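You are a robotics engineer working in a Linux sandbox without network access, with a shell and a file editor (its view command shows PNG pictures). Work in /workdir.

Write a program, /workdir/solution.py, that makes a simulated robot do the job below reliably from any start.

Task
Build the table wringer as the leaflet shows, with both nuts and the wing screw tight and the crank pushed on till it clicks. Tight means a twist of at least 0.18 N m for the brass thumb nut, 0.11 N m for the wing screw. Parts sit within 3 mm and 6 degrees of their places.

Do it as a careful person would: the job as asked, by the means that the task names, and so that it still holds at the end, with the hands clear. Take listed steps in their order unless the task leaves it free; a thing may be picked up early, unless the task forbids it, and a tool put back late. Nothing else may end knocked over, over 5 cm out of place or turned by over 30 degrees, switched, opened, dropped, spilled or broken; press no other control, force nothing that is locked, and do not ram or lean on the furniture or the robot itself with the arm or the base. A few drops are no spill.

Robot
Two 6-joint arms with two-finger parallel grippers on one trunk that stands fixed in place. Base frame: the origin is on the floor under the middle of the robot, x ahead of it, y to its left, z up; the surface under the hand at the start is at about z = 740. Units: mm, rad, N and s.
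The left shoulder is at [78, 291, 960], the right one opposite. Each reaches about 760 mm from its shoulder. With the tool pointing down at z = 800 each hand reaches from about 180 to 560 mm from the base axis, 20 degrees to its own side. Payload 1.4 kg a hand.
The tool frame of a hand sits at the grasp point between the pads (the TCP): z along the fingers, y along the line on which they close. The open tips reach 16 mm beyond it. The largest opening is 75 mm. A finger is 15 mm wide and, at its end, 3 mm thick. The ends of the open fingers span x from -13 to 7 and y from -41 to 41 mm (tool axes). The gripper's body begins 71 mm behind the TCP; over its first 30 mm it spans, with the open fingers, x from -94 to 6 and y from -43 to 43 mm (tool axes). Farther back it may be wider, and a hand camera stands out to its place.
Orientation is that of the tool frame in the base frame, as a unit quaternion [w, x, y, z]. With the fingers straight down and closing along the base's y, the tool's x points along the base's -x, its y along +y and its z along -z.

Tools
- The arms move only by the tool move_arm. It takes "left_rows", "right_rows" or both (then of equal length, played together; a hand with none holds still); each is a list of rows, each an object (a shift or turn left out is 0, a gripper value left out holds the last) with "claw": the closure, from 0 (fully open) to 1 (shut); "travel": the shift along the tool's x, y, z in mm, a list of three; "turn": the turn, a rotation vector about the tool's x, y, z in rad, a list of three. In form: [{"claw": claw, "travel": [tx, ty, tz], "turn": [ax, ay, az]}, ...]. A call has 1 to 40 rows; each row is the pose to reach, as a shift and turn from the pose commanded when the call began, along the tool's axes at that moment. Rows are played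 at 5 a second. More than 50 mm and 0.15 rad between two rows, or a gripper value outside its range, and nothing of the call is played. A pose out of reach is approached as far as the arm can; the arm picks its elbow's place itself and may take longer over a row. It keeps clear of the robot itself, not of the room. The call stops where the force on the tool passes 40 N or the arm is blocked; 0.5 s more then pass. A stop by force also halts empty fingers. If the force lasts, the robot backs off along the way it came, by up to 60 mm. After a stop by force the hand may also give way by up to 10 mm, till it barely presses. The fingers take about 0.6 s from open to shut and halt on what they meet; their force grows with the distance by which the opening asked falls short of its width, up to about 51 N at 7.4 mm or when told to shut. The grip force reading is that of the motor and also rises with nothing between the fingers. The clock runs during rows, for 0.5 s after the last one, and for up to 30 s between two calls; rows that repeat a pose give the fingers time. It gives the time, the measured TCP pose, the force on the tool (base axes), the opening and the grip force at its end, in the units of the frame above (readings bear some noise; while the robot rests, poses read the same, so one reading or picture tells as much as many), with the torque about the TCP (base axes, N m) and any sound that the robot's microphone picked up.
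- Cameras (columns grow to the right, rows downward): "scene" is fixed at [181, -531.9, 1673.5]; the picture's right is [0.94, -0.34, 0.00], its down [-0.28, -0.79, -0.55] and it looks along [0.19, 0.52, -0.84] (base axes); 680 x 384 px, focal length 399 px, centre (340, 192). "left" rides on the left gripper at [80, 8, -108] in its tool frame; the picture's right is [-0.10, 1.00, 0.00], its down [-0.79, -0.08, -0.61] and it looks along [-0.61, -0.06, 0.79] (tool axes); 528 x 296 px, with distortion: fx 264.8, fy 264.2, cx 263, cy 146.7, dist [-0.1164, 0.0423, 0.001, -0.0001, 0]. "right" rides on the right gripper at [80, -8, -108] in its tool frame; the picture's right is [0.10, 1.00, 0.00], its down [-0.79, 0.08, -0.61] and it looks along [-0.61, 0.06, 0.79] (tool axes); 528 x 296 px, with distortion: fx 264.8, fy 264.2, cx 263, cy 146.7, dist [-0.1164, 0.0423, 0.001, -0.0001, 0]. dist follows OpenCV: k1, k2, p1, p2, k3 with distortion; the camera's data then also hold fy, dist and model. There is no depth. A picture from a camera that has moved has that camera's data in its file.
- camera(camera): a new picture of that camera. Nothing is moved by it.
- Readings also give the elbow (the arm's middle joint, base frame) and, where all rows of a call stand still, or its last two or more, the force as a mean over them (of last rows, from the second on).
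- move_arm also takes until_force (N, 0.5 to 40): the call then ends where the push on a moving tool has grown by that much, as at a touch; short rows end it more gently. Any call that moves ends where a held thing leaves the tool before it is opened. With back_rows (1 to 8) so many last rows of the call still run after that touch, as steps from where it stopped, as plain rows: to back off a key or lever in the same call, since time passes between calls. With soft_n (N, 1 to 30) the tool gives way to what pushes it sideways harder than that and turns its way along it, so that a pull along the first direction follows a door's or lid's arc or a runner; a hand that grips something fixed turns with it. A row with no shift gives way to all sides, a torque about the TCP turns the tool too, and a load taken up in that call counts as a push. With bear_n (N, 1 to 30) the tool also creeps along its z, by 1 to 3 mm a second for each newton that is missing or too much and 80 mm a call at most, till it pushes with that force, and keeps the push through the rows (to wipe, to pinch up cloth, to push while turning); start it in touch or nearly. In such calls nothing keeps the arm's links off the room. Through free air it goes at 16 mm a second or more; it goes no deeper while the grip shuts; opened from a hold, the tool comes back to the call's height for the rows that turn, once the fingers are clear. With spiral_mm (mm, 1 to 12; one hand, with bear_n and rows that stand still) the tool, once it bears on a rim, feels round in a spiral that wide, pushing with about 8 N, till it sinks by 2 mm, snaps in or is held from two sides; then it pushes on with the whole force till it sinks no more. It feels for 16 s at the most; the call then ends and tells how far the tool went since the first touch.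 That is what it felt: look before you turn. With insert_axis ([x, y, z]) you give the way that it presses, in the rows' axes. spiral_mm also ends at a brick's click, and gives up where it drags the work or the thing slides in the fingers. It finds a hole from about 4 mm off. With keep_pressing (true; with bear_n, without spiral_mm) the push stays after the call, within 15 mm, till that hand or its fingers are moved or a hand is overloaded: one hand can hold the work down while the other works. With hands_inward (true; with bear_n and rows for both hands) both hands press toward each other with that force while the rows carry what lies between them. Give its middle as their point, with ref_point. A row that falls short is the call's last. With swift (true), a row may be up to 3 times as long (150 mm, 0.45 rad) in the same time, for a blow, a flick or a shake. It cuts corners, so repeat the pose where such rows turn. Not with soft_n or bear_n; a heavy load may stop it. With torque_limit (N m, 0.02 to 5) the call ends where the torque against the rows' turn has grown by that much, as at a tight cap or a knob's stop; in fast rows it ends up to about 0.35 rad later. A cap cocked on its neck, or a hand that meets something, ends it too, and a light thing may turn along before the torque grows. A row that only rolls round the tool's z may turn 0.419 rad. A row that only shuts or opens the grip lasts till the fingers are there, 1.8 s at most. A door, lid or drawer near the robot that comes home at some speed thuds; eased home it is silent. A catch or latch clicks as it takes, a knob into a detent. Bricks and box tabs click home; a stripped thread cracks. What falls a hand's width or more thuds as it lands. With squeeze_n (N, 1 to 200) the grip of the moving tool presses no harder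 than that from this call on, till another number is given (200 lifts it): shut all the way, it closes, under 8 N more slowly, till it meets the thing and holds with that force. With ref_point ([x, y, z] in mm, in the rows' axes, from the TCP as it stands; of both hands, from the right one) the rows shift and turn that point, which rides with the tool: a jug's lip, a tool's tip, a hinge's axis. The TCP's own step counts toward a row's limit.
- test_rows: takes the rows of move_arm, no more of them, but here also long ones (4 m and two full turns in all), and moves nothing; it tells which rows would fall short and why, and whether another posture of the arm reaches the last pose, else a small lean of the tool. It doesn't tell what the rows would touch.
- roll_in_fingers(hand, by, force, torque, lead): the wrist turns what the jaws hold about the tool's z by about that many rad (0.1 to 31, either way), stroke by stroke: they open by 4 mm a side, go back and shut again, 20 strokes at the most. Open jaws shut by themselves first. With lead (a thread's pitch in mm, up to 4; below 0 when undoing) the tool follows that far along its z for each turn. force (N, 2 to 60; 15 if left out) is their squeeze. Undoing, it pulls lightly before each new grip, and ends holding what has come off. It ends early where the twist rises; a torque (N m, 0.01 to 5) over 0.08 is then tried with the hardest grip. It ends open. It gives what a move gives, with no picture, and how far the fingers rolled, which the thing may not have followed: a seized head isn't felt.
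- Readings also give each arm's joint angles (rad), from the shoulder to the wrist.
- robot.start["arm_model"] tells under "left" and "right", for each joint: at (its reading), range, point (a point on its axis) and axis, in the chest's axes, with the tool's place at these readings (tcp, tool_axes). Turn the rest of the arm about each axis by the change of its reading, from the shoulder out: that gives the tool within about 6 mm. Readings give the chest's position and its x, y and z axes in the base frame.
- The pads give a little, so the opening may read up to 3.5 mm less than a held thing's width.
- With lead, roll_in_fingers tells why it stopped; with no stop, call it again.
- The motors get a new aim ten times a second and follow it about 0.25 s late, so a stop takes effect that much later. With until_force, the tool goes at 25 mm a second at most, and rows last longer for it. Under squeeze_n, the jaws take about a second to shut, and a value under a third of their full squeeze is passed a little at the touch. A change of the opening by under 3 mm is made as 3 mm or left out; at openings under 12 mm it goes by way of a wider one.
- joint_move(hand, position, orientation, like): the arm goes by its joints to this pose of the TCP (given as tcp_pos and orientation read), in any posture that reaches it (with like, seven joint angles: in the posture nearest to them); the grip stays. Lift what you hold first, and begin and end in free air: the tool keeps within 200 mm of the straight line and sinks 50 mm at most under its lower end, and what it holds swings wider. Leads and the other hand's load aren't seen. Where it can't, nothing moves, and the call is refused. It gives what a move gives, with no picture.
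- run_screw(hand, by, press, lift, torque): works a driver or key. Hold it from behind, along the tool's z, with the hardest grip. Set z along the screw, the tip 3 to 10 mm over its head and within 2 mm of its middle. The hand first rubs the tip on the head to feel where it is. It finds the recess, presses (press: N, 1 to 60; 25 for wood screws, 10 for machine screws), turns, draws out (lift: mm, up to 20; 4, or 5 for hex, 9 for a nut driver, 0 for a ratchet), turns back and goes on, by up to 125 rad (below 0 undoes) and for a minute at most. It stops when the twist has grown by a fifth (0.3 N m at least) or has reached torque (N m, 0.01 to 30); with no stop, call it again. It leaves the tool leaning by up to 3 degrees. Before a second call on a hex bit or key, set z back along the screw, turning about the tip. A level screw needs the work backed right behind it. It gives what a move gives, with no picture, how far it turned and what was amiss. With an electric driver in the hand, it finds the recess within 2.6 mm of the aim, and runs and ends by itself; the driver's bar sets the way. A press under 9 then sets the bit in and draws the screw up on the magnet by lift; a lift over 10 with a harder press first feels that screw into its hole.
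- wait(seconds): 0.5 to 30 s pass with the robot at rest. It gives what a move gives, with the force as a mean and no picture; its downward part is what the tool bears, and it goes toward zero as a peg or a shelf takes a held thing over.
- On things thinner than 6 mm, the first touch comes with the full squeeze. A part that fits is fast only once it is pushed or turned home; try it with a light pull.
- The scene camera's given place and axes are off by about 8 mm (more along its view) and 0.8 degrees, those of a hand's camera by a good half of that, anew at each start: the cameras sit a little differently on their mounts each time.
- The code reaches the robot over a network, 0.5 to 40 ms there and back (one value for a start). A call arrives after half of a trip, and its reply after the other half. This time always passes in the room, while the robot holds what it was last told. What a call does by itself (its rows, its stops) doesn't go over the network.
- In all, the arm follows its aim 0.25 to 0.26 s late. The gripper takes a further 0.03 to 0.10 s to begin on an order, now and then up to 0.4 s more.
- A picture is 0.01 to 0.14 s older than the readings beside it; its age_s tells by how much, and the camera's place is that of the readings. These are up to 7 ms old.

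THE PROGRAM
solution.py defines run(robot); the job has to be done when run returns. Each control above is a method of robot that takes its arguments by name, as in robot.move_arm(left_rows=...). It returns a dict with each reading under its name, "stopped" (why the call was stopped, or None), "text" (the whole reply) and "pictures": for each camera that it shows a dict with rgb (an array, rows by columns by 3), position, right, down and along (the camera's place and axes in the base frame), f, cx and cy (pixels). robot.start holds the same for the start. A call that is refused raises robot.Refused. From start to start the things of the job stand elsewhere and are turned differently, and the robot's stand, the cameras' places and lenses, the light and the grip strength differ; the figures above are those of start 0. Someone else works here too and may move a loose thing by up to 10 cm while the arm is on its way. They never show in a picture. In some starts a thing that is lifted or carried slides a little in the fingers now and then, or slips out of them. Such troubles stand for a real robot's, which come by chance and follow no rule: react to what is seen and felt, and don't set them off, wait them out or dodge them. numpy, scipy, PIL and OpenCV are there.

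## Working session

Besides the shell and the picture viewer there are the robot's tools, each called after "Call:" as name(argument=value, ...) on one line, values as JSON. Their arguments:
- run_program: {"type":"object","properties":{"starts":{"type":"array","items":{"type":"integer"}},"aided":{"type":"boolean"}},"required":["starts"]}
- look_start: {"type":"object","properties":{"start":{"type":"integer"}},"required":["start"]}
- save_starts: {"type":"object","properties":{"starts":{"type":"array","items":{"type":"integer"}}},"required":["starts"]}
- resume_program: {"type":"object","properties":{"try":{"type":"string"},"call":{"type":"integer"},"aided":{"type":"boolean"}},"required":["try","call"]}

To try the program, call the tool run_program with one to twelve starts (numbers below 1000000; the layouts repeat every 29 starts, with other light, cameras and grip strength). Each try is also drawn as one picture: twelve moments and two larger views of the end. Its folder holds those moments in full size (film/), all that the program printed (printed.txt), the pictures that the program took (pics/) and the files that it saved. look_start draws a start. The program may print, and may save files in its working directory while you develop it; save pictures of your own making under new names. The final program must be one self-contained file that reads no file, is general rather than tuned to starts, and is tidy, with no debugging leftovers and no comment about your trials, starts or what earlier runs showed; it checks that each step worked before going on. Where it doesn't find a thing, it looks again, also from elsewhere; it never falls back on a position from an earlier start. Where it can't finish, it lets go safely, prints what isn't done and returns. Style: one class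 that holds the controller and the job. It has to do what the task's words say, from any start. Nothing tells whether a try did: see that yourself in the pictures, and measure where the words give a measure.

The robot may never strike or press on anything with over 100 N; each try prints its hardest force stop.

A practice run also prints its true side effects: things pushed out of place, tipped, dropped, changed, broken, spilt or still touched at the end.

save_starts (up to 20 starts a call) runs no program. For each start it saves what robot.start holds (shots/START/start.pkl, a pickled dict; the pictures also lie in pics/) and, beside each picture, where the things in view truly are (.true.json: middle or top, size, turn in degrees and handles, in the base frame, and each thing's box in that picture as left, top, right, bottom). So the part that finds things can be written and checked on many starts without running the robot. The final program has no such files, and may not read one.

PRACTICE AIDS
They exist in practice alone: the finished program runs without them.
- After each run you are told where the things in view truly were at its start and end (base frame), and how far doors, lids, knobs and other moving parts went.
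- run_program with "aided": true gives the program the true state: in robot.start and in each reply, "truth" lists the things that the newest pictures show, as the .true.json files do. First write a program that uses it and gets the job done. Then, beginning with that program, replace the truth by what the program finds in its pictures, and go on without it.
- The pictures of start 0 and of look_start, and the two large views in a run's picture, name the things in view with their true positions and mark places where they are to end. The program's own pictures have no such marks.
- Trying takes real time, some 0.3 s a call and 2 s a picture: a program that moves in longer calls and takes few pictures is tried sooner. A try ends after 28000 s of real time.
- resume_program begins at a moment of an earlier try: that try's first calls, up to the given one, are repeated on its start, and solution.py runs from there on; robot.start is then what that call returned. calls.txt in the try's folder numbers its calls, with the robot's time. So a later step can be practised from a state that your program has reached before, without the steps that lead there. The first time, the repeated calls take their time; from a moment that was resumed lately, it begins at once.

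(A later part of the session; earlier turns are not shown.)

```bash
cd /workdir && cat src/i_motion.py src/g_filter.py; cat dev/hooks.py; cat dev/s10.py dev/s11.py; cat dev/lg.sh
```

```text
    # -- moving: an order is a pose as the motors read it, all other poses are true ones --------

    def call(self, control, **arguments):
        try:
            self.reply = getattr(self.robot, control)(**arguments)
        except self.robot.Refused as refusal:
            raise Setback(f"a move was refused: {refusal}") from None
        self.clicked |= any(sound in str(self.reply.get("heard")) for sound in ("click", "snap"))
        return self.reply

    def reading(self, hand):
        T = shift(self.reply[hand + "_tcp_pos"])
        T[:3, :3] = Rotation.from_quat(np.roll(self.reply[hand + "_orientation"], -1)).as_matrix()
        return T

    def width(self, hand):
        return self.reply[hand + "_width"]

    def truly(self, hand, order):
        return true_tool(hand, inverse(hand, order)[0], self.errors[hand])

    def tool(self, hand):
        return self.truly(hand, self.reading(hand))

    def aim(self, hand, T, rounds=3):
        """The order that brings the tool to a pose."""
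        order = T
        for _ in range(rounds):
            q = inverse(hand, order)[0]
            order = T @ inv(true_tool(hand, q, self.errors[hand])) @ forward(hand, q)
        return order

    def reach(self, hand, T):
        return inverse(hand, self.aim(hand, T, 1))[1]

    def play(self, hand, orders, opening=None, hold=2, **options):
        """Plays orders as rows; tells whether they ran to their end."""
        orders = list(orders) + [orders[-1]] * hold
        while orders:
            steps = untwist(inv(self.order[hand]) @ np.array(orders[:40]))
            count = int(np.argmax(np.r_[norm(steps[:, 3:]) > 2.3, True]))
            rows = [{"travel": v[:3].tolist(), "turn": v[3:].tolist()} for v in steps[:count]]
            if opening is not None:
                self.opening[hand] = opening
                rows[0]["claw"] = float(1 - opening / OPEN)
            if self.call("move_arm", **{hand + "_rows": rows}, **options)["stopped"]:
                self.order[hand] = self.reading(hand)
                if self.load[hand] and "left the tool" in self.reply["stopped"]:
                    self.lose(hand)
                return False
            self.order[hand], orders = orders[count - 1], orders[count:]
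            short = max(map(float, re.findall(r"short by ([\d.]+) mm", self.reply["text"])), default=0)
            miss = (self.reading(hand) - self.order[hand])[:3, 3]
            self.order[hand] = shift(miss * min(short / (norm(miss) + 1e-6), 1)) @ self.order[hand]
        return True

    def lose(self, hand):
        """Notes that a thing has fallen from the fingers."""
        thing = self.load[hand]
        thing.pose, thing.hand, thing.lost = self.tool(hand) @ thing.held, None, True
        self.load[hand] = None
        raise Setback(f"the {thing.kind} slipped from the fingers")

    def line(self, start, orders, step):
        """Rows from one order through others, at most `step` apart."""
        rows = [start]
        for order, mm in zip(orders, np.broadcast_to(step, len(orders))):
            v = untwist(inv(rows[-1]) @ order)
            count = max(norm(v[:3]) / mm, norm(v[3:]) / min(0.11, mm / 120), 1)
            rows += list(between(rows[-1], order, int(np.ceil(count))))
        return rows[1:]

    def move(self, hand, poses, step=25.0, **options):
        """Goes straight through one or more poses."""
        orders = self.aim(hand, np.reshape(poses, (-1, 4, 4)))
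        return self.play(hand, self.line(self.order[hand], orders, step), **options)

    def settle(self, hand):
        """In free air the reading tells where the order truly leads."""
        self.order[hand] = between(self.order[hand], self.reading(hand), 2)[0]

    def relax(self, hand):
        """Takes the strain out of an arm that holds something fixed."""
        self.play(hand, self.line(self.order[hand], [shift(0, 0, -1) @ self.reading(hand)], 6))

    def set_fingers(self, hand, opening, **options):
        self.play(hand, [self.order[hand]], float(np.clip(opening, 0, OPEN)), hold=1, **options)

    def look(self, hand):
        pic = picture(self.robot.camera(camera=hand)["pictures"][hand])
        pic.hand, pic.q = hand, inverse(hand, pic.given @ inv(self.given[hand]))[0]
        pic.hidden = hand_mask(pic, self.mount[hand], self.width(hand))
        return pic

    # -- clearance and paths --------------------------------------------------------------------

    def balls(self, hand, tools, opening):
        """The centres (for each tool pose) and the radii of the balls round a hand and its arm."""
        own, frames = hand_balls(hand, round(opening)), links(hand, inverse(hand, tools)[0])
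        arm = np.stack([apply(frames[link], centre) for link, centre, _ in ARM_BALLS], -2)
        return (np.concatenate([apply(tools, own[:, :3]), arm], -2),
                np.r_[own[:, 3], [radius for *_, radius in ARM_BALLS]])

    def gaps(self, points, but=()):
        """How far points (in groups) are from the things on the table."""
        gap = np.full(points.shape[:-1], FAR)
        low, high = points.min(-2), points.max(-2)
        for thing in self.things:
            if thing.hand or thing.lost or any(thing is other for other in but):
                continue
            corners = apply(thing.pose, thing.model.corners)
            a, b = corners.min(0) - FAR, corners.max(0) + FAR
            rows = np.flatnonzero(((high > a) & (low < b)).all(-1))
            i, j = np.nonzero(((points[rows] > a) & (points[rows] < b)).all(-1))
            near = rows[i], j
            gap[near] = np.minimum(gap[near], distance(thing.model, apply(inv(thing.pose), points[near])))
        return gap

    def clearance(self, hand, tools, opening, but=(), load=None, alone=False):
        """The least gap round the hand, and what it holds, at each of a stack of poses."""
        centres, radii = self.balls(hand, tools, opening)
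        if load:
            centres = np.concatenate([centres, apply(tools @ load.held, skin(load.kind))], 1)
            radii = np.r_[radii, np.zeros(len(skin(load.kind)))]
        x, y, z = np.moveaxis(centres, -1, 0)
        body = np.min([np.maximum(np.maximum(x - 173, z - 872), abs(y) - 500), np.hypot(x - 30, y) - 70,
                       np.maximum(np.hypot(x - 60, abs(y) - 300) - 75, z - 1040)], 0)
        camera = apply(inv(links(hand, inverse(hand, tools)[0])[0]) @ tools, (87, 0, -117))
        floor = (z - radii).min(1) - TABLE
        gap = np.min([(self.gaps(centres, but) - radii).min(1), 3 * (body - radii).min(1),
                      2 * (norm(camera[:, :2]) - 65), floor + 5 * np.clip(floor - 1, 0, 1)], 0)
        if alone:
            return gap
        others, sizes = self.balls(OTHER[hand], self.tool(OTHER[hand]), OPEN)
        others = others[sizes > 20][None, :, None] - centres[:, None, radii > 20]
        return np.minimum(gap, (norm(others) - 115).min((1, 2)))

    def route(self, hand, goal, wanted):
        """Rows on a clear way to a pose, or None. Two trees of paths grow till they meet."""
        load = self.load[hand]
        opening = self.width(hand) if load else self.opening[hand]
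        ends = np.array([self.truly(hand, self.order[hand]), goal])
        room = self.clearance(hand, ends, opening, load=load)
        start, end = inverse(hand, np.array([self.order[hand], self.aim(hand, goal)]))[0]

        def extend(a, b):
            q = np.linspace(a, b, int(joint_span(a, b) / 18) + 2)[1:]
            tools = true_tool(hand, q, self.errors[hand])
            gap = self.clearance(hand, tools, opening, load=load)
            away = norm(tools[:, None, :3, 3] - ends[:, :3, 3])
            clear = gap >= np.minimum((np.minimum(room, 12) - 2 + 0.15 * away).min(1), wanted)
            return Record(q=q[:np.argmin(np.r_[clear, False])], gap=gap, whole=clear.all())

        trees, path = ([[start]], [[end]]), [start, end] if extend(start, end).whole else None
        for turn, target in enumerate(self.postures(hand, start, end) if path is None else ()):
            for tree in trees[::1 - 2 * (turn % 2)]:
                chain = tree[np.argmin(joint_span(np.array([c[-1] for c in tree]), target))]
                grown = extend(chain[-1], target)
                if not len(grown.q):
                    break
                target = grown.q[-1 if grown.whole else len(grown.q) * 2 // 3]
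                tree.append(chain + [target])
            else:
                if grown.whole:
                    path = trees[0][-1] + trees[1][-1][-2::-1]
                    break
        if path is None:
            return None
        for _ in range(24 * (len(path) > 2)):
            i, j = sorted(self.random.choice(len(path) - 1, 2, replace=False))
            a, b = (path[k] + (path[k + 1] - path[k]) * self.random.random() for k in (i, j))
            if extend(a, b).whole:
                path = path[:i + 1] + [a, b] + path[j + 1:]
        q = np.concatenate([[start]] + [np.linspace(a, b, int(joint_span(a, b) / 12) + 2)[1:]
                                        for a, b in zip(path, path[1:])])
        return self.pace(hand, q, self.clearance(hand, true_tool(hand, q, self.errors[hand]),
                                                 opening, load=load))

    def postures(self, hand, start, end, count=300):
        """Random joint angles above the way between two postures, the first ones near to it."""
        share = np.clip(self.random.uniform(-0.4, 1.4, (count, 1)), 0, 1)
        spread = np.minimum(0.4 + np.arange(count) / 80, 1.6)[:, None]
        noise = self.random.normal(size=(count, 6)) * spread * (40, 40, 0, 0.2, 0.2, 0.35)
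        noise[:, 2] = self.random.uniform(20, 260, count)
        q = inverse(hand, shift(noise[:, :3]) @ forward(hand, start + share * (end - start))
                    @ twist(noise * (0, 0, 0, 1, 1, 1)))[0]
        q[:, 3] = np.minimum(q[:, 3], 1.45)
        return q[inverse(hand, forward(hand, q))[1] > 0.05]

    @staticmethod
    def pace(hand, q, gap):
        """Spreads rows over a path of joint angles, the closer the less room there is."""
        tools = forward(hand, q)
        v = untwist(inv(tools[:-1]) @ tools[1:])
        step = np.clip(1.3 * np.minimum(gap[1:], gap[:-1]), 12, 44)
        rows = np.r_[0, np.cumsum(np.maximum(norm(v[:, :3]) / step, norm(v[:, 3:]) / 0.1) + 1e-6)]
        at = np.linspace(0, rows[-1], int(rows[-1]) + 2)[1:]
        return forward(hand, np.stack([np.interp(at, rows, joint) for joint in q.T], 1))

    def travel(self, hand, goal, opening=None):
        """Goes to a pose in free air; the other hand makes room first."""
        if norm(self.reading(OTHER[hand])[:3, 3] - PARKED[OTHER[hand]][:3, 3]) > 60:
            self.go(OTHER[hand], PARKED[OTHER[hand]])
        self.go(hand, goal, opening)

    def go(self, hand, goal, opening=None):
        """The fingers narrow as the hand sets out, and widen only where they have room for it."""
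        narrow = None if opening is None else min(opening, self.opening[hand])
        self.opening[hand] = self.opening[hand] if narrow is None else narrow
        stop = goal
        if narrow != opening:
            stops = self.backed(goal, np.array([[0], [15], [30], [45]]))
            room = np.min([self.clearance(hand, stops, w) for w in np.linspace(narrow, opening, 7)], 0)
            best = np.argmax(np.where(self.reach(hand, stops) > 0.01, np.minimum(room, 10), -FAR))
            stop = stops[best] if best else goal
        for wanted in (20, 12, 6):
            rows = self.route(hand, stop, wanted)
            if rows is not None:
                break
        else:
            raise Setback(f"the {hand} hand finds no clear way")
        if not self.play(hand, self.line(self.order[hand], rows, 48), narrow, 2 * (narrow == opening)):
            raise Setback(f"the {hand} hand was stopped: {self.reply['stopped']}")
        if narrow != opening:
            self.set_fingers(hand, opening)
        if stop is not goal:
            self.move(hand, goal, 12)

class Wringer:
    """The controller of both arms, and the job."""

    def __init__(self, robot):
        self.robot, self.reply = robot, robot.start
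        count = len(ARM_SPREAD)
        self.cov = np.diag(np.tile(ARM_SPREAD ** 2, 2))
        self.arm_slot = {"left": slice(0, count), "right": slice(count, 2 * count)}
        self.errors = {hand: ARM_USUAL.copy() for hand in HANDS}
        self.seen_at = {hand: np.zeros(6) for hand in HANDS}
        self.order = {hand: self.reading(hand) for hand in HANDS}
        self.opening = dict.fromkeys(HANDS, OPEN)
        self.load, self.mishaps = dict.fromkeys(HANDS), {hand: [] for hand in HANDS}
        self.mount, self.given, self.lens = {}, {}, {}
        self.things, self.frame, self.table, self.clicked = [], None, None, False
        self.random = np.random.default_rng(0)

    # -- what is known: the errors of the arms and the places of the things --------------------

    def add_thing(self, kind, pose, spread=(8.0, 0.1)):
        thing = thing_at(kind, pose)
        thing.slot = len(self.cov)
        self.cov = np.pad(self.cov, (0, 3))
        self.things.append(thing)
        self.doubt(thing, *spread)
        return thing

    def doubt(self, thing, mm, rad):
        """Keeps the thing's pose as a guess that is only this good."""
        slot = slice(thing.slot, thing.slot + 3)
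        self.cov[slot] = self.cov[:, slot] = 0
        self.cov[slot, slot] = np.diag([mm ** 2, mm ** 2, rad ** 2])

    def follows(self, things):
        """How the filter's state changes when these things shift and turn with the frame."""
        G = np.zeros((len(self.cov), 3))
        for thing in things:
            x, y = (thing.pose - self.frame.pose)[:2, 3]
            G[thing.slot:thing.slot + 3] = (1, 0, -y), (0, 1, x), (0, 0, 1)
        return G

    def loosen(self, thing, mm, rad):
        """Allows for a thing having moved a little; the frame takes its parts along."""
        if thing is self.frame:
            G = self.follows([t for t in self.things if t.seat or t is thing])
        else:
            G = np.eye(len(self.cov))[:, thing.slot:thing.slot + 3]
        self.cov += G * np.square((mm, mm, rad)) @ G.T

    def attach(self, thing, spot, pose):
        """From now on a part's place is known as well as the frame's, but for its play."""
        thing.seat, thing.pose = spot, pose
        self.doubt(thing, 0, 0)
        A = np.eye(len(self.cov))
        A[:, self.frame.slot:self.frame.slot + 3] += self.follows([thing])
        self.cov = A @ self.cov @ A.T
        self.loosen(thing, 0.8, 0.8 / thing.model.radius)

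    def forget_local(self, hand, q):
        """The local part of an arm's error holds only near the posture where it was seen."""
        keep = np.exp(-norm(q - self.seen_at[hand]) / 0.5)
        self.seen_at[hand] = q
        rows = np.arange(len(self.cov))[self.arm_slot[hand]][LOCAL]
        self.errors[hand][LOCAL] *= keep
        self.cov[rows] *= keep
        self.cov[:, rows] *= keep
        self.cov[rows, rows] += (1 - keep ** 2) * ARM_SPREAD[LOCAL] ** 2

    def shake(self, hand, rad):
        """Allows for the play in an arm's joints having shifted."""
        rows = np.arange(len(self.cov))[self.arm_slot[hand]][LOCAL]
        self.cov[rows, rows] += (rad * np.array([0.4, 0.4, 0.4, 1, 1, 1])) ** 2

    def eye(self, pic):
        return true_tool(pic.hand, pic.q, self.errors[pic.hand]) @ self.mount[pic.hand]

    def expect(self, pic, thing):
        """The thing's pose in the camera's axes, and its derivative by the filter's state."""
        self.forget_local(pic.hand, pic.q)
        nudges = 1e-3 * ARM_SPREAD
        errors = self.errors[pic.hand] + np.r_[[0 * nudges], np.diag(nudges)]
        T = inv(true_tool(pic.hand, pic.q, errors) @ self.mount[pic.hand]) @ thing.pose
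        H = np.zeros((6, len(self.cov)))
        H[:, self.arm_slot[pic.hand]] = untwist(inv(T[0]) @ T[1:]).T / nudges
        H[:3, thing.slot:thing.slot + 2] = thing.pose[:2, :3].T
        H[3:, thing.slot + 2] = thing.pose[2, :3]
        return T[0], H

    def occluders(self, pic, thing):
        back = inv(self.eye(pic))
        others = [(o.model, back @ o.pose) for o in self.things
                  if o is not thing and not o.hand and not o.lost]
        load = self.load[pic.hand]
        if load and load is not thing:
            others.append((load.model, inv(self.mount[pic.hand]) @ load.held))
        return others

    def measure(self, pic, thing, start=None, least=0.55):
        """Fits a resting thing in a picture; a good fit goes into the filter."""
        expected, H = self.expect(pic, thing)
        sight = inv(expected)[:3, 3] - thing.model.middle
        floor = np.diag([0.12 ** 2] * 3 + [(0.08 * DEG) ** 2] * 3) + thing.model.slack
        floor[:3, :3] += np.outer(sight, sight) * 0.003 ** 2
        spread = H @ self.cov @ H.T + floor
        blur = np.sqrt(np.trace(spread[:3, :3]) + np.trace(spread[3:, 3:]) * thing.model.radius ** 2 / 3)
        reach = np.clip(1.5 * blur * pic.focal[0] / norm(sight), 3, 10 if start is None else 6)
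        reaches = [r for r in (reach, 0.55 * reach) if r > 2.5] + [2.5]
        fit = fit_edges(pic, thing.model, expected, spread, self.occluders(pic, thing), start, reaches)
        miss = untwist(inv(expected) @ fit.T)
        fit.surprise = miss @ np.linalg.solve(spread, miss)
        fit.good = fit.share >= least and fit.count >= 12 and fit.surprise < 60
        if fit.good:
            damp = np.linalg.inv(2 * np.eye(6) + fit.info @ floor)
            info, pull = damp @ fit.info, damp @ (fit.info + np.linalg.inv(spread)) @ miss
            gain = self.cov @ H.T @ np.linalg.inv(np.eye(6) + info @ (spread - floor))
            self.cov -= gain @ info @ H @ self.cov
            self.cov = (self.cov + self.cov.T) / 2
            self.correct(gain @ pull)
        return fit

    def correct(self, change):
        for hand in HANDS:
            self.errors[hand] += change[self.arm_slot[hand]]
        for thing in self.things:
            dx, dy, turn = change[thing.slot:thing.slot + 3]
            thing.pose = shift(dx, dy, 0) @ about(thing.pose[:3, 3], spin("z", turn)) @ thing.pose

# development hooks, appended to the concatenated source
import pickle as _pk, time as _t, os as _os, traceback as _tb, glob as _glob
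np.set_printoptions(suppress=True,precision=1,linewidth=200)
class _Count:
    def __init__(s,r,n): s._r=r; s.n=n; s.Refused=r.Refused; s.start=r.start; s.truth=None
    def __getattr__(s,k):
        f=getattr(s._r,k)
        def g(**a):
            s.n+=1; r=f(**a); s.truth=r.get('truth') or s.truth; return r
        return g
class _P(_pk.Pickler):
    def persistent_id(s,o):
        if isinstance(o,Record):
            for k,m in SHAPES.items():
                if o is m: return k
            for i,st in enumerate(STEPS):
                for j,m in enumerate(st):
                    if o is m: return (i,j)
class _U(_pk.Unpickler):
    def persistent_load(s,k): return SHAPES[k] if isinstance(k,str) else STEPS[k[0]][k[1]]
def LOG(*a):
    with open('log.txt','a') as f: print(*a,file=f)
def dd(T): v=untwist(T); return f'{v[:3]} {v[3:]/DEG}'
class Dev(Wringer):
    def __init__(s,robot,ck=None):
        s.npic=0; s.last=None
        if ck:
            s.__dict__.update(_U(open(ck,'rb')).load()); s.robot=_Count(robot,s.n); s.npic=0; s.__dict__.setdefault('clicked',False); s.__dict__.setdefault('mishaps',{h:[] for h in HANDS})
            for t in s.things: t.__dict__.setdefault('sits',bool(t.seat)); t.__dict__.setdefault('unsure',False)
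        else: super().__init__(_Count(robot,0))
        s.t0=_t.process_time()
    def log(s,*a): LOG(f"{s.robot.n} {s.reply['time']:.0f}s",*a)
    def ck(s,name):
        s.n=s.robot.n; d={k:v for k,v in s.__dict__.items() if k not in('robot','last')}; d['reply']={k:v for k,v in s.reply.items() if k not in('pictures',)}
        _P(open(f'ck{s.n:04d}_{name}.pkl','wb')).dump(d); s.log('CK',name,f'cpu {_t.process_time()-s.t0:.0f}')
    def call(s,c,**a):
        r=super().call(c,**a); t=r['text']
        if r['stopped'] or c!='move_arm' or 'reach' in t or 'hear' in t or 'sound' in t.lower(): s.log('  >',c,'|',' '.join(l for l in t.split('\n') if not l.startswith(('left_','right_','chest','time:','left j','right j')))[:260])
        return r
    def flush(s):
        pic=s.last
        if pic is None: return
        s.last=None; im=cv2.resize((255*(pic.rgb/255.)**.8).astype('u1'),None,fx=2,fy=2,interpolation=cv2.INTER_CUBIC)
        for f in pic.fits:
            if f.count:
                for u,ok in zip(f.uv,f.edges.found): cv2.circle(im,tuple((((u+.5)*2-.5)*16).astype(int)),12,(0,255,255) if ok else (255,0,255),-1,cv2.LINE_AA,4)
        cv2.putText(im,f'{pic.n} {pic.hand}',(4,20),0,.6,(255,0,255),2); _os.makedirs('ov',exist_ok=True); cv2.imwrite(f'ov/{pic.n:04d}.jpg',im[...,::-1],[1,90])
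        _P(open(f'ov/{pic.n:04d}.pkl','wb')).dump(dict(pic={**{k:v for k,v in vars(pic).items() if k not in('odds','fits','rgb')},'rgb':pic.rgb.astype('u1')},state=pic.state))
    def snap(s): 
        import copy
        return dict(things=[copy.copy(t) for t in s.things],errors=copy.deepcopy(s.errors),cov=s.cov.astype('f4'),mount=s.mount,seen_at=dict(s.seen_at),truth=s.robot.truth)
    def look(s,h):
        s.flush(); p=super().look(h); p.fits=[]; p.n=s.robot.n; p.state=s.snap(); s.last=p; return p
    def note(s,pic,f):
        if f.count: f.uv=project(pic,apply(f.T,f.edges.points)); pic.fits.append(f)
    def measure(s,pic,th,*a,**k):
        T0=inv(s.eye(pic))@th.pose; f=super().measure(pic,th,*a,**k); s.note(pic,f)
        if s.table is not None: s.log(f'  meas {pic.n} {th.kind} share {f.share:.2f} n {f.count:.0f} sur {f.surprise:.0f} {"" if f.good else "BAD"}',dd(inv(T0)@f.T))
        return f
    def check_load(s,h,pic,*a,**k):
        th=s.load[h]; g=th.gripped; f=super().check_load(h,pic,*a,**k); s.note(pic,f); s.log(f'  load {pic.n} {th.kind} share {f.share:.2f} n {f.count:.0f} w {s.width(h)}',dd(th.held@inv(g))); return f
    def plan(s,th,goal,*a,**k):
        t=_t.process_time(); L=super().plan(th,goal,*a,**k); g=GRIPS[th.kind]
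        for l in L:
            k=norm((g.poses-l.grip).reshape(-1,16)).argmin(); s.log(f'PLAN {th.kind} {l.hand} cost {l.cost:.1f} tilt {g.tilts[k]} lean {g.leans[k]} at',apply(l.grip,[0,0,9]),l.start.pose[:3,3],'->',l.end.poses[l.last][:3,3],f'cpu {_t.process_time()-t:.1f}')
        return L
    def approach(s,h,T,*a,**k):
        n=s.robot.n; r=super().approach(h,T,*a,**k); s.log(f'  appr calls {s.robot.n-n} miss',(s.tool(h)-T)[:3,3],'F',s.reply[h+'_force']); return r
    def route(s,h,g,*a,**k):
        t=_t.process_time(); r=super().route(h,g,*a,**k); t=_t.process_time()-t
        if t>1 or r is None: s.log(f'  route cpu {t:.1f} rows',None if r is None else len(r))
        return r
    def swing(s,e,a,h,g,w):
        want=s.frame.pose@swinging(e,a,1.); s.log('SWING',e,round(a/DEG),h,w,dd(g)); super().swing(e,a,h,g,w); s.log('  frame',s.frame.pose[:2,3],round(yaw_of(s.frame.pose)/DEG),'miss',dd(inv(want)@s.frame.pose)); s.ck('swing')
    def walks(s,*b):
        W=super().walks(*b); s.log('walks',len(W),*[(round(float(w.cost),1),[(int(e),round(a/DEG)) for e,a in w.swings],[t.kind for t in w.in_way],w.pose[:2,3].round(),round(yaw_of(w.pose)/DEG)) for w in W[:1]]); return W
    def move(s,h,*a,**k):
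        r=super().move(h,*a,**k)
        if getattr(s,'verb',0): s.log('    mv',dd(inv(s.order[h])@s.reading(h)),'dz',round((s.reading(h)-s.order[h])[2,3],1),'F',s.reply[h+'_force'],s.reply[h+'_torque'],s.width(h))
        return r
    def gauge(s,pic,th,hs):
        global seek
        o=seek; F=[]
        def sk(*a,**k): F.append(o(*a,**k)); return F[-1]
        seek=sk; h=super().gauge(pic,th,hs); seek=o
        f=max(F,key=lambda f:f.share*(f.count>=12)); s.note(pic,f)
        s.log(f'  GAUGE {pic.n} {th.kind}',h,' '.join(f'{f.share:.2f}/{f.count:.0f}' for f in F[:5]),untwist(inv(s.frame.pose@th.seat.pose)@s.eye(pic)@f.T)[3:]/DEG); return h
    def advance(s,leg,*a,**k):
        r=super().advance(leg,*a,**k); s.trace=getattr(s,'trace',[])+[s.offset(leg)]; return r
    def creep(s,leg,ax,mm,*a,**k):
        s.trace=[s.offset(leg)]; r=super().creep(leg,ax,mm,*a,**k); s.log(f'  creep to {mm:.1f}',r,' '.join('%.1f,%.1f,%.1f'%tuple(o) for o in s.trace[:1]+s.trace[1:][-5:]),'F',s.reply[leg.hand+'_force']); return r
    def wiggle(s,leg,*a,**k): r=super().wiggle(leg,*a,**k); s.log('  WIGGLE',r,s.offset(leg)); return r
    def recover(s):
        if any(s.load.values()) or any(t.lost for t in s.things): s.log('RECOVER')
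        super().recover()
    def set_fingers(s,h,o,**k):
        if k.get('squeeze_n')==200: s.log('    end of stroke tq',s.reply[h+'_torque'][2],'F',s.reply[h+'_force'],s.width(h))
        super().set_fingers(h,o,**k)
        if o==0 and not k: s.log('  shut',s.width(h),s.reply[h+'_force'])
    def install(s,sp):
        s.log('INSTALL',sp.kind,sp.pose[:3,3])
        try: super().install(sp)
        except Setback as e: s.log('SETBACK',e); raise
        s.ck(sp.kind.replace(' ','')); s.done=getattr(s,'done',0)+1
    def job(s,upto=99):
        if s.frame is None: s.learn_cameras(); s.survey(); s.ck('survey')
        if not any(t.seat for t in s.things): s.persist(s.place_frame); s.ck('placed')
        L=[sp for st in STEPS for sp in st]; n=sum(bool(t.seat) for t in s.things)
        for sp in L[n-getattr(s,'redo',0):upto]: s.persist(s.install,sp)
        s.log('DONE'); s.withdraw(); print('BUILT')
    def dump(s):
        for t in s.things: s.log('   ',t.kind,apply(t.pose,t.model.middle),round(yaw_of(t.pose)/DEG),'lost' if t.lost else '')
def run(robot):
    ck=None
    if robot.start['time']>0: ck=min(CK,key=lambda f:abs(_U(open(f,'rb')).load()['reply']['time']-robot.start['time']))
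    assert ck or robot.start['time']==0
    s=Dev(robot,ck)
    try: script(s)
    except Exception: LOG(_tb.format_exc()); print('CRASH',_tb.format_exc().strip().split(chr(10))[-1]); s.ck('crash')
    s.flush()
def script(s): s.job()
def _test(s,leg):
    spot=leg.spot; h=leg.hand; touch=spot.touches[0]
    if getattr(leg,'tested',0): return Wringer.lead_in(s,leg)
    leg.tested=1
    for a,bear,sp in (((3,0),6,5),((0,3),6,5),((-3,0),12,5),((0,-3),3,4)):
        leg.aside=np.dot(a,np.eye(3)[spot.axis==0])
        for _ in range(2): s.advance(leg,(touch+9-s.level(leg))*spot.axis,True,6)
        s.line_up(leg)
        s.creep(leg,spot.axis,touch+1,touch)
        t0=s.reply['time']; o0=s.offset(leg)
        way=s.tool(h)[:3,:3].T@s.frame.pose[:3,:3]@-spot.axis
        r=s.call('move_arm',**{h+'_rows':[{'travel':[0,0,0]}]},bear_n=bear,spiral_mm=sp,insert_axis=way.tolist())
        s.log('SPIRAL',spot.kind,a,bear,'from',o0,'to',s.offset(leg),'touch',touch,'t %.1f'%(r['time']-t0),'F',r[h+'_force'],'|',r['stopped'],'|',' '.join(l for l in r['text'].split('\n') if not l.startswith(('left_','right_','chest','time:','left j','right j','head','stops so')))[:400])
        s.order[h]=s.reading(h)
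        s.play(h,[s.order[h]],hold=1); s.log('   idle',s.offset(leg),s.reply[h+'_force'])
        s.advance(leg,(touch+12-s.level(leg))*spot.axis,step=6); s.log('   up',s.offset(leg),s.reply[h+'_force'],dd(inv(s.order[h])@s.reading(h)))
    leg.aside=np.zeros(3)
    return Wringer.lead_in(s,leg)
Dev.lead_in=_test
def script(s):
    L=[sp for st in STEPS for sp in st]; n=sum(bool(t.seat) for t in s.things)
    s.job(n+3)
#!/bin/bash
# lg.sh RUN [from-call] [to-call]
grep -v -e "meas .* frame" -e "appr calls" -e "end of stroke" -e "meas .* beam" /workdir/runs/$1/log.txt | awk -v a=${2:-0} -v b=${3:-99999} '($1+0>=a && $1+0<=b) || $1+0==0' | sed -e 's/  */ /g' | cut -c1-${W:-150}
```

```bash
cd /workdir && grep -A2 SPIRAL runs/037_start76/log.txt | sed -e 's/  */ /g' | cut -c1-330
```

```text
529 823s SPIRAL collar (3, 0) 6 from [ 3. 0.2 29. ] to [ 3. -2.6 0.5] touch 28.5 t 19.3 F [-0.6, -5.7, 9.1] | None | the right tool went since the first touch: [-0.8, 0.5, -0.3]
530 824s idle [ 3.1 -2.7 0.6] [-0.7, -6.4, 10.0]
531 826s up [ 7.6 -5.4 33.5] [-4.9, -7.8, -4.6] [4.3 3.8 5.9] [-1.6 1.4 0.6]
--
538 845s SPIRAL collar (0, 3) 6 from [ 0. 3.2 30.3] to [ 2.3 -1.8 1.3] touch 28.5 t 13.9 F [-1.9, -5.0, -1.3] | stopped in row 1 (right hand): it sank and bears again, or is held from two sides; the commanded pose is now the measured one | the right tool went since the first touch: [-4.4, -0.2, -26.2] stopped in row 1 (right han
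539 846s idle [ 2.1 -1.8 1.3] [-2.6, -5.4, -0.9]
540 848s up [ 1.5 -2.9 40.5] [-4.9, -8.1, -3.5] [-1.1 0.8 0.2] [-0.1 -0.2 -0.3]
--
548 865s SPIRAL collar (-3, 0) 12 from [-2.9 0.3 28.7] to [0.4 0.6 0.2] touch 28.5 t 11.1 F [-5.1, -5.2, -0.9] | stopped in row 1 (right hand): it sank and bears again, or is held from two sides; the commanded pose is now the measured one | the right tool went since the first touch: [-3.0, -4.1, -27.1] stopped in row 1 (right ha
549 866s idle [0.4 0.6 0.3] [-4.5, -5.9, -0.9]
550 868s up [ 1.2 0.4 40.1] [-4.3, -6.7, -5.0] [0.7 0.5 0.1] [-0.1 0.4 0.1]
--
557 887s SPIRAL collar (0, -3) 3 from [-0.9 -4. 30. ] to [-0.4 2.3 1.4] touch 28.5 t 14.6 F [-1.3, -0.1, 0.9] | stopped in row 1 (right hand): it sank and bears again, or is held from two sides; the commanded pose is now the measured one | the right tool went since the first touch: [2.8, -3.9, -25.9] stopped in row 1 (right hand
558 888s idle [-0.4 2.3 1.4] [-1.0, 0.5, 1.1]
559 890s up [-1.6 1.8 38.5] [-4.0, -5.1, -3.7] [-0.6 -0. 2.3] [-0. -0.3 -0.2]
--
596 954s SPIRAL collar (3, 0) 6 from [ 2.7 0.5 29.3] to [-1.4 -1.9 1. ] touch 28.5 t 15.5 F [-1.3, 0.1, 2.8] | stopped in row 1 (left hand): it sank and bears again, or is held from two sides; the commanded pose is now the measured one | the left tool went since the first touch: [2.2, 4.0, -25.8] stopped in row 1 (left hand): it
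597 955s idle [-1.3 -2. 1.1] [1.0, 0.4, 2.4]
598 957s up [-1.9 -0.8 39.4] [-7.3, 4.1, -4.2] [-0.7 0.2 1.3] [ 0. -0.4 -0.1]
--
606 973s SPIRAL collar (0, 3) 6 from [ 0.4 2.9 30.4] to [-1.9 -2.5 1.7] touch 28.5 t 10.2 F [-1.3, -0.1, 3.0] | stopped in row 1 (left hand): it sank and bears again, or is held from two sides; the commanded pose is now the measured one | the left tool went since the first touch: [-3.4, 3.9, -25.5] stopped in row 1 (left hand): 
607 974s idle [-1.9 -2.5 1.8] [-0.1, -0.1, 2.4]
608 976s up [-3.1 -2. 39.9] [-7.2, 2.5, -3.4] [-0.6 1.1 0.8] [-0. -0. -0.1]
--
616 1000s SPIRAL collar (-3, 0) 12 from [-2.8 -0.5 27.4] to [-3.6 -1.4 0.5] touch 28.5 t 18.5 F [-10.5, -2.2, 11.6] | None | the left tool went since the first touch: [-0.1, 0.5, 0.4]
617 1001s idle [-3.5 -1.4 0.5] [-10.4, -1.7, 11.5]
618 1003s up [-12. -3.5 32.1] [-8.6, 2.4, -4.9] [2.6 8.7 7.4] [-2.4 0.6 0.3]
--
625 1026s SPIRAL collar (0, -3) 3 from [ 0.2 -4.1 30.4] to [ 1.2 2.1 24.9] touch 28.5 t 17.9 F [7.6, -3.4, 5.4] | None | the left tool went since the first touch: [1.5, -6.0, -0.7]
626 1027s idle [ 1.6 2.3 24.9] [8.3, -2.8, 4.8]
627 1028s up [ 5.9 -5.6 37.7] [-5.9, 3.0, -3.9] [ 8.6 -2.1 -1.2] [ 0.4 1.9 -0.1]
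--
662 1087s SPIRAL nut (3, 0) 6 from [ 2.2 -0.5 17.4] to [ 2. -2.1 5. ] touch 16.5 t 17.7 F [1.8, 3.3, 15.5] | None | the right tool went since the first touch: [0.3, 0.1, -3.0]
663 1088s idle [ 1.9 -2.1 4.9] [1.5, 3.2, 16.3]
664 1089s up [ 8.1 -4.1 17.4] [0.6, -1.9, -4.3] [ 8.9 -2.5 8.1] [ 1.3 2.2 -0.3]
--
672 1108s SPIRAL nut (0, 3) 6 from [ 0.7 3. 15.6] to [0.1 0.6 7.9] touch 16.5 t 12.6 F [-1.7, 0.5, 1.8] | stopped in row 1 (right hand): it sank and bears again, or is held from two sides; the commanded pose is now the measured one | the right tool went since the first touch: [-1.5, 3.0, -6.5] stopped in row 1 (right hand): it s
673 1109s idle [0.2 0.5 8. ] [-0.6, 0.1, 0.5]
674 1110s up [-1.7 -0.7 26.8] [-1.9, -4.7, -3.5] [0.1 2.1 1.6] [-0.4 0.1 0.2]
--
682 1131s SPIRAL nut (-3, 0) 12 from [-3. -0.1 15.7] to [ 0.7 -2. 7.8] touch 16.5 t 15.2 F [3.9, 5.1, 7.0] | stopped in row 1 (right hand): it sank and bears again, or is held from two sides; the commanded pose is now the measured one | the right tool went since the first touch: [-3.3, -1.8, -6.9] stopped in row 1 (right hand): 
683 1132s idle [ 0.6 -2. 7.9] [4.2, 4.2, 5.6]
684 1134s up [ 0.4 -2.5 24.1] [-1.0, -1.4, -4.1] [1.6 0.6 3.9] [0. 0.1 0.1]
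--
693 1153s SPIRAL nut (0, -3) 3 from [-0.9 -2.8 16.9] to [0.2 1.9 7.3] touch 16.5 t 12.6 F [3.0, 7.3, 5.9] | stopped in row 1 (right hand): it sank and bears again, or is held from two sides; the commanded pose is now the measured one | the right tool went since the first touch: [2.4, -3.3, -6.7] stopped in row 1 (right hand): it
694 1154s idle [0.1 1.9 7.4] [3.5, 8.5, 5.3]
695 1155s up [-0.9 0.4 25.2] [-0.3, -0.8, -4.9] [1.4 1.7 2.9] [-0.5 -0.1 0.1]
```

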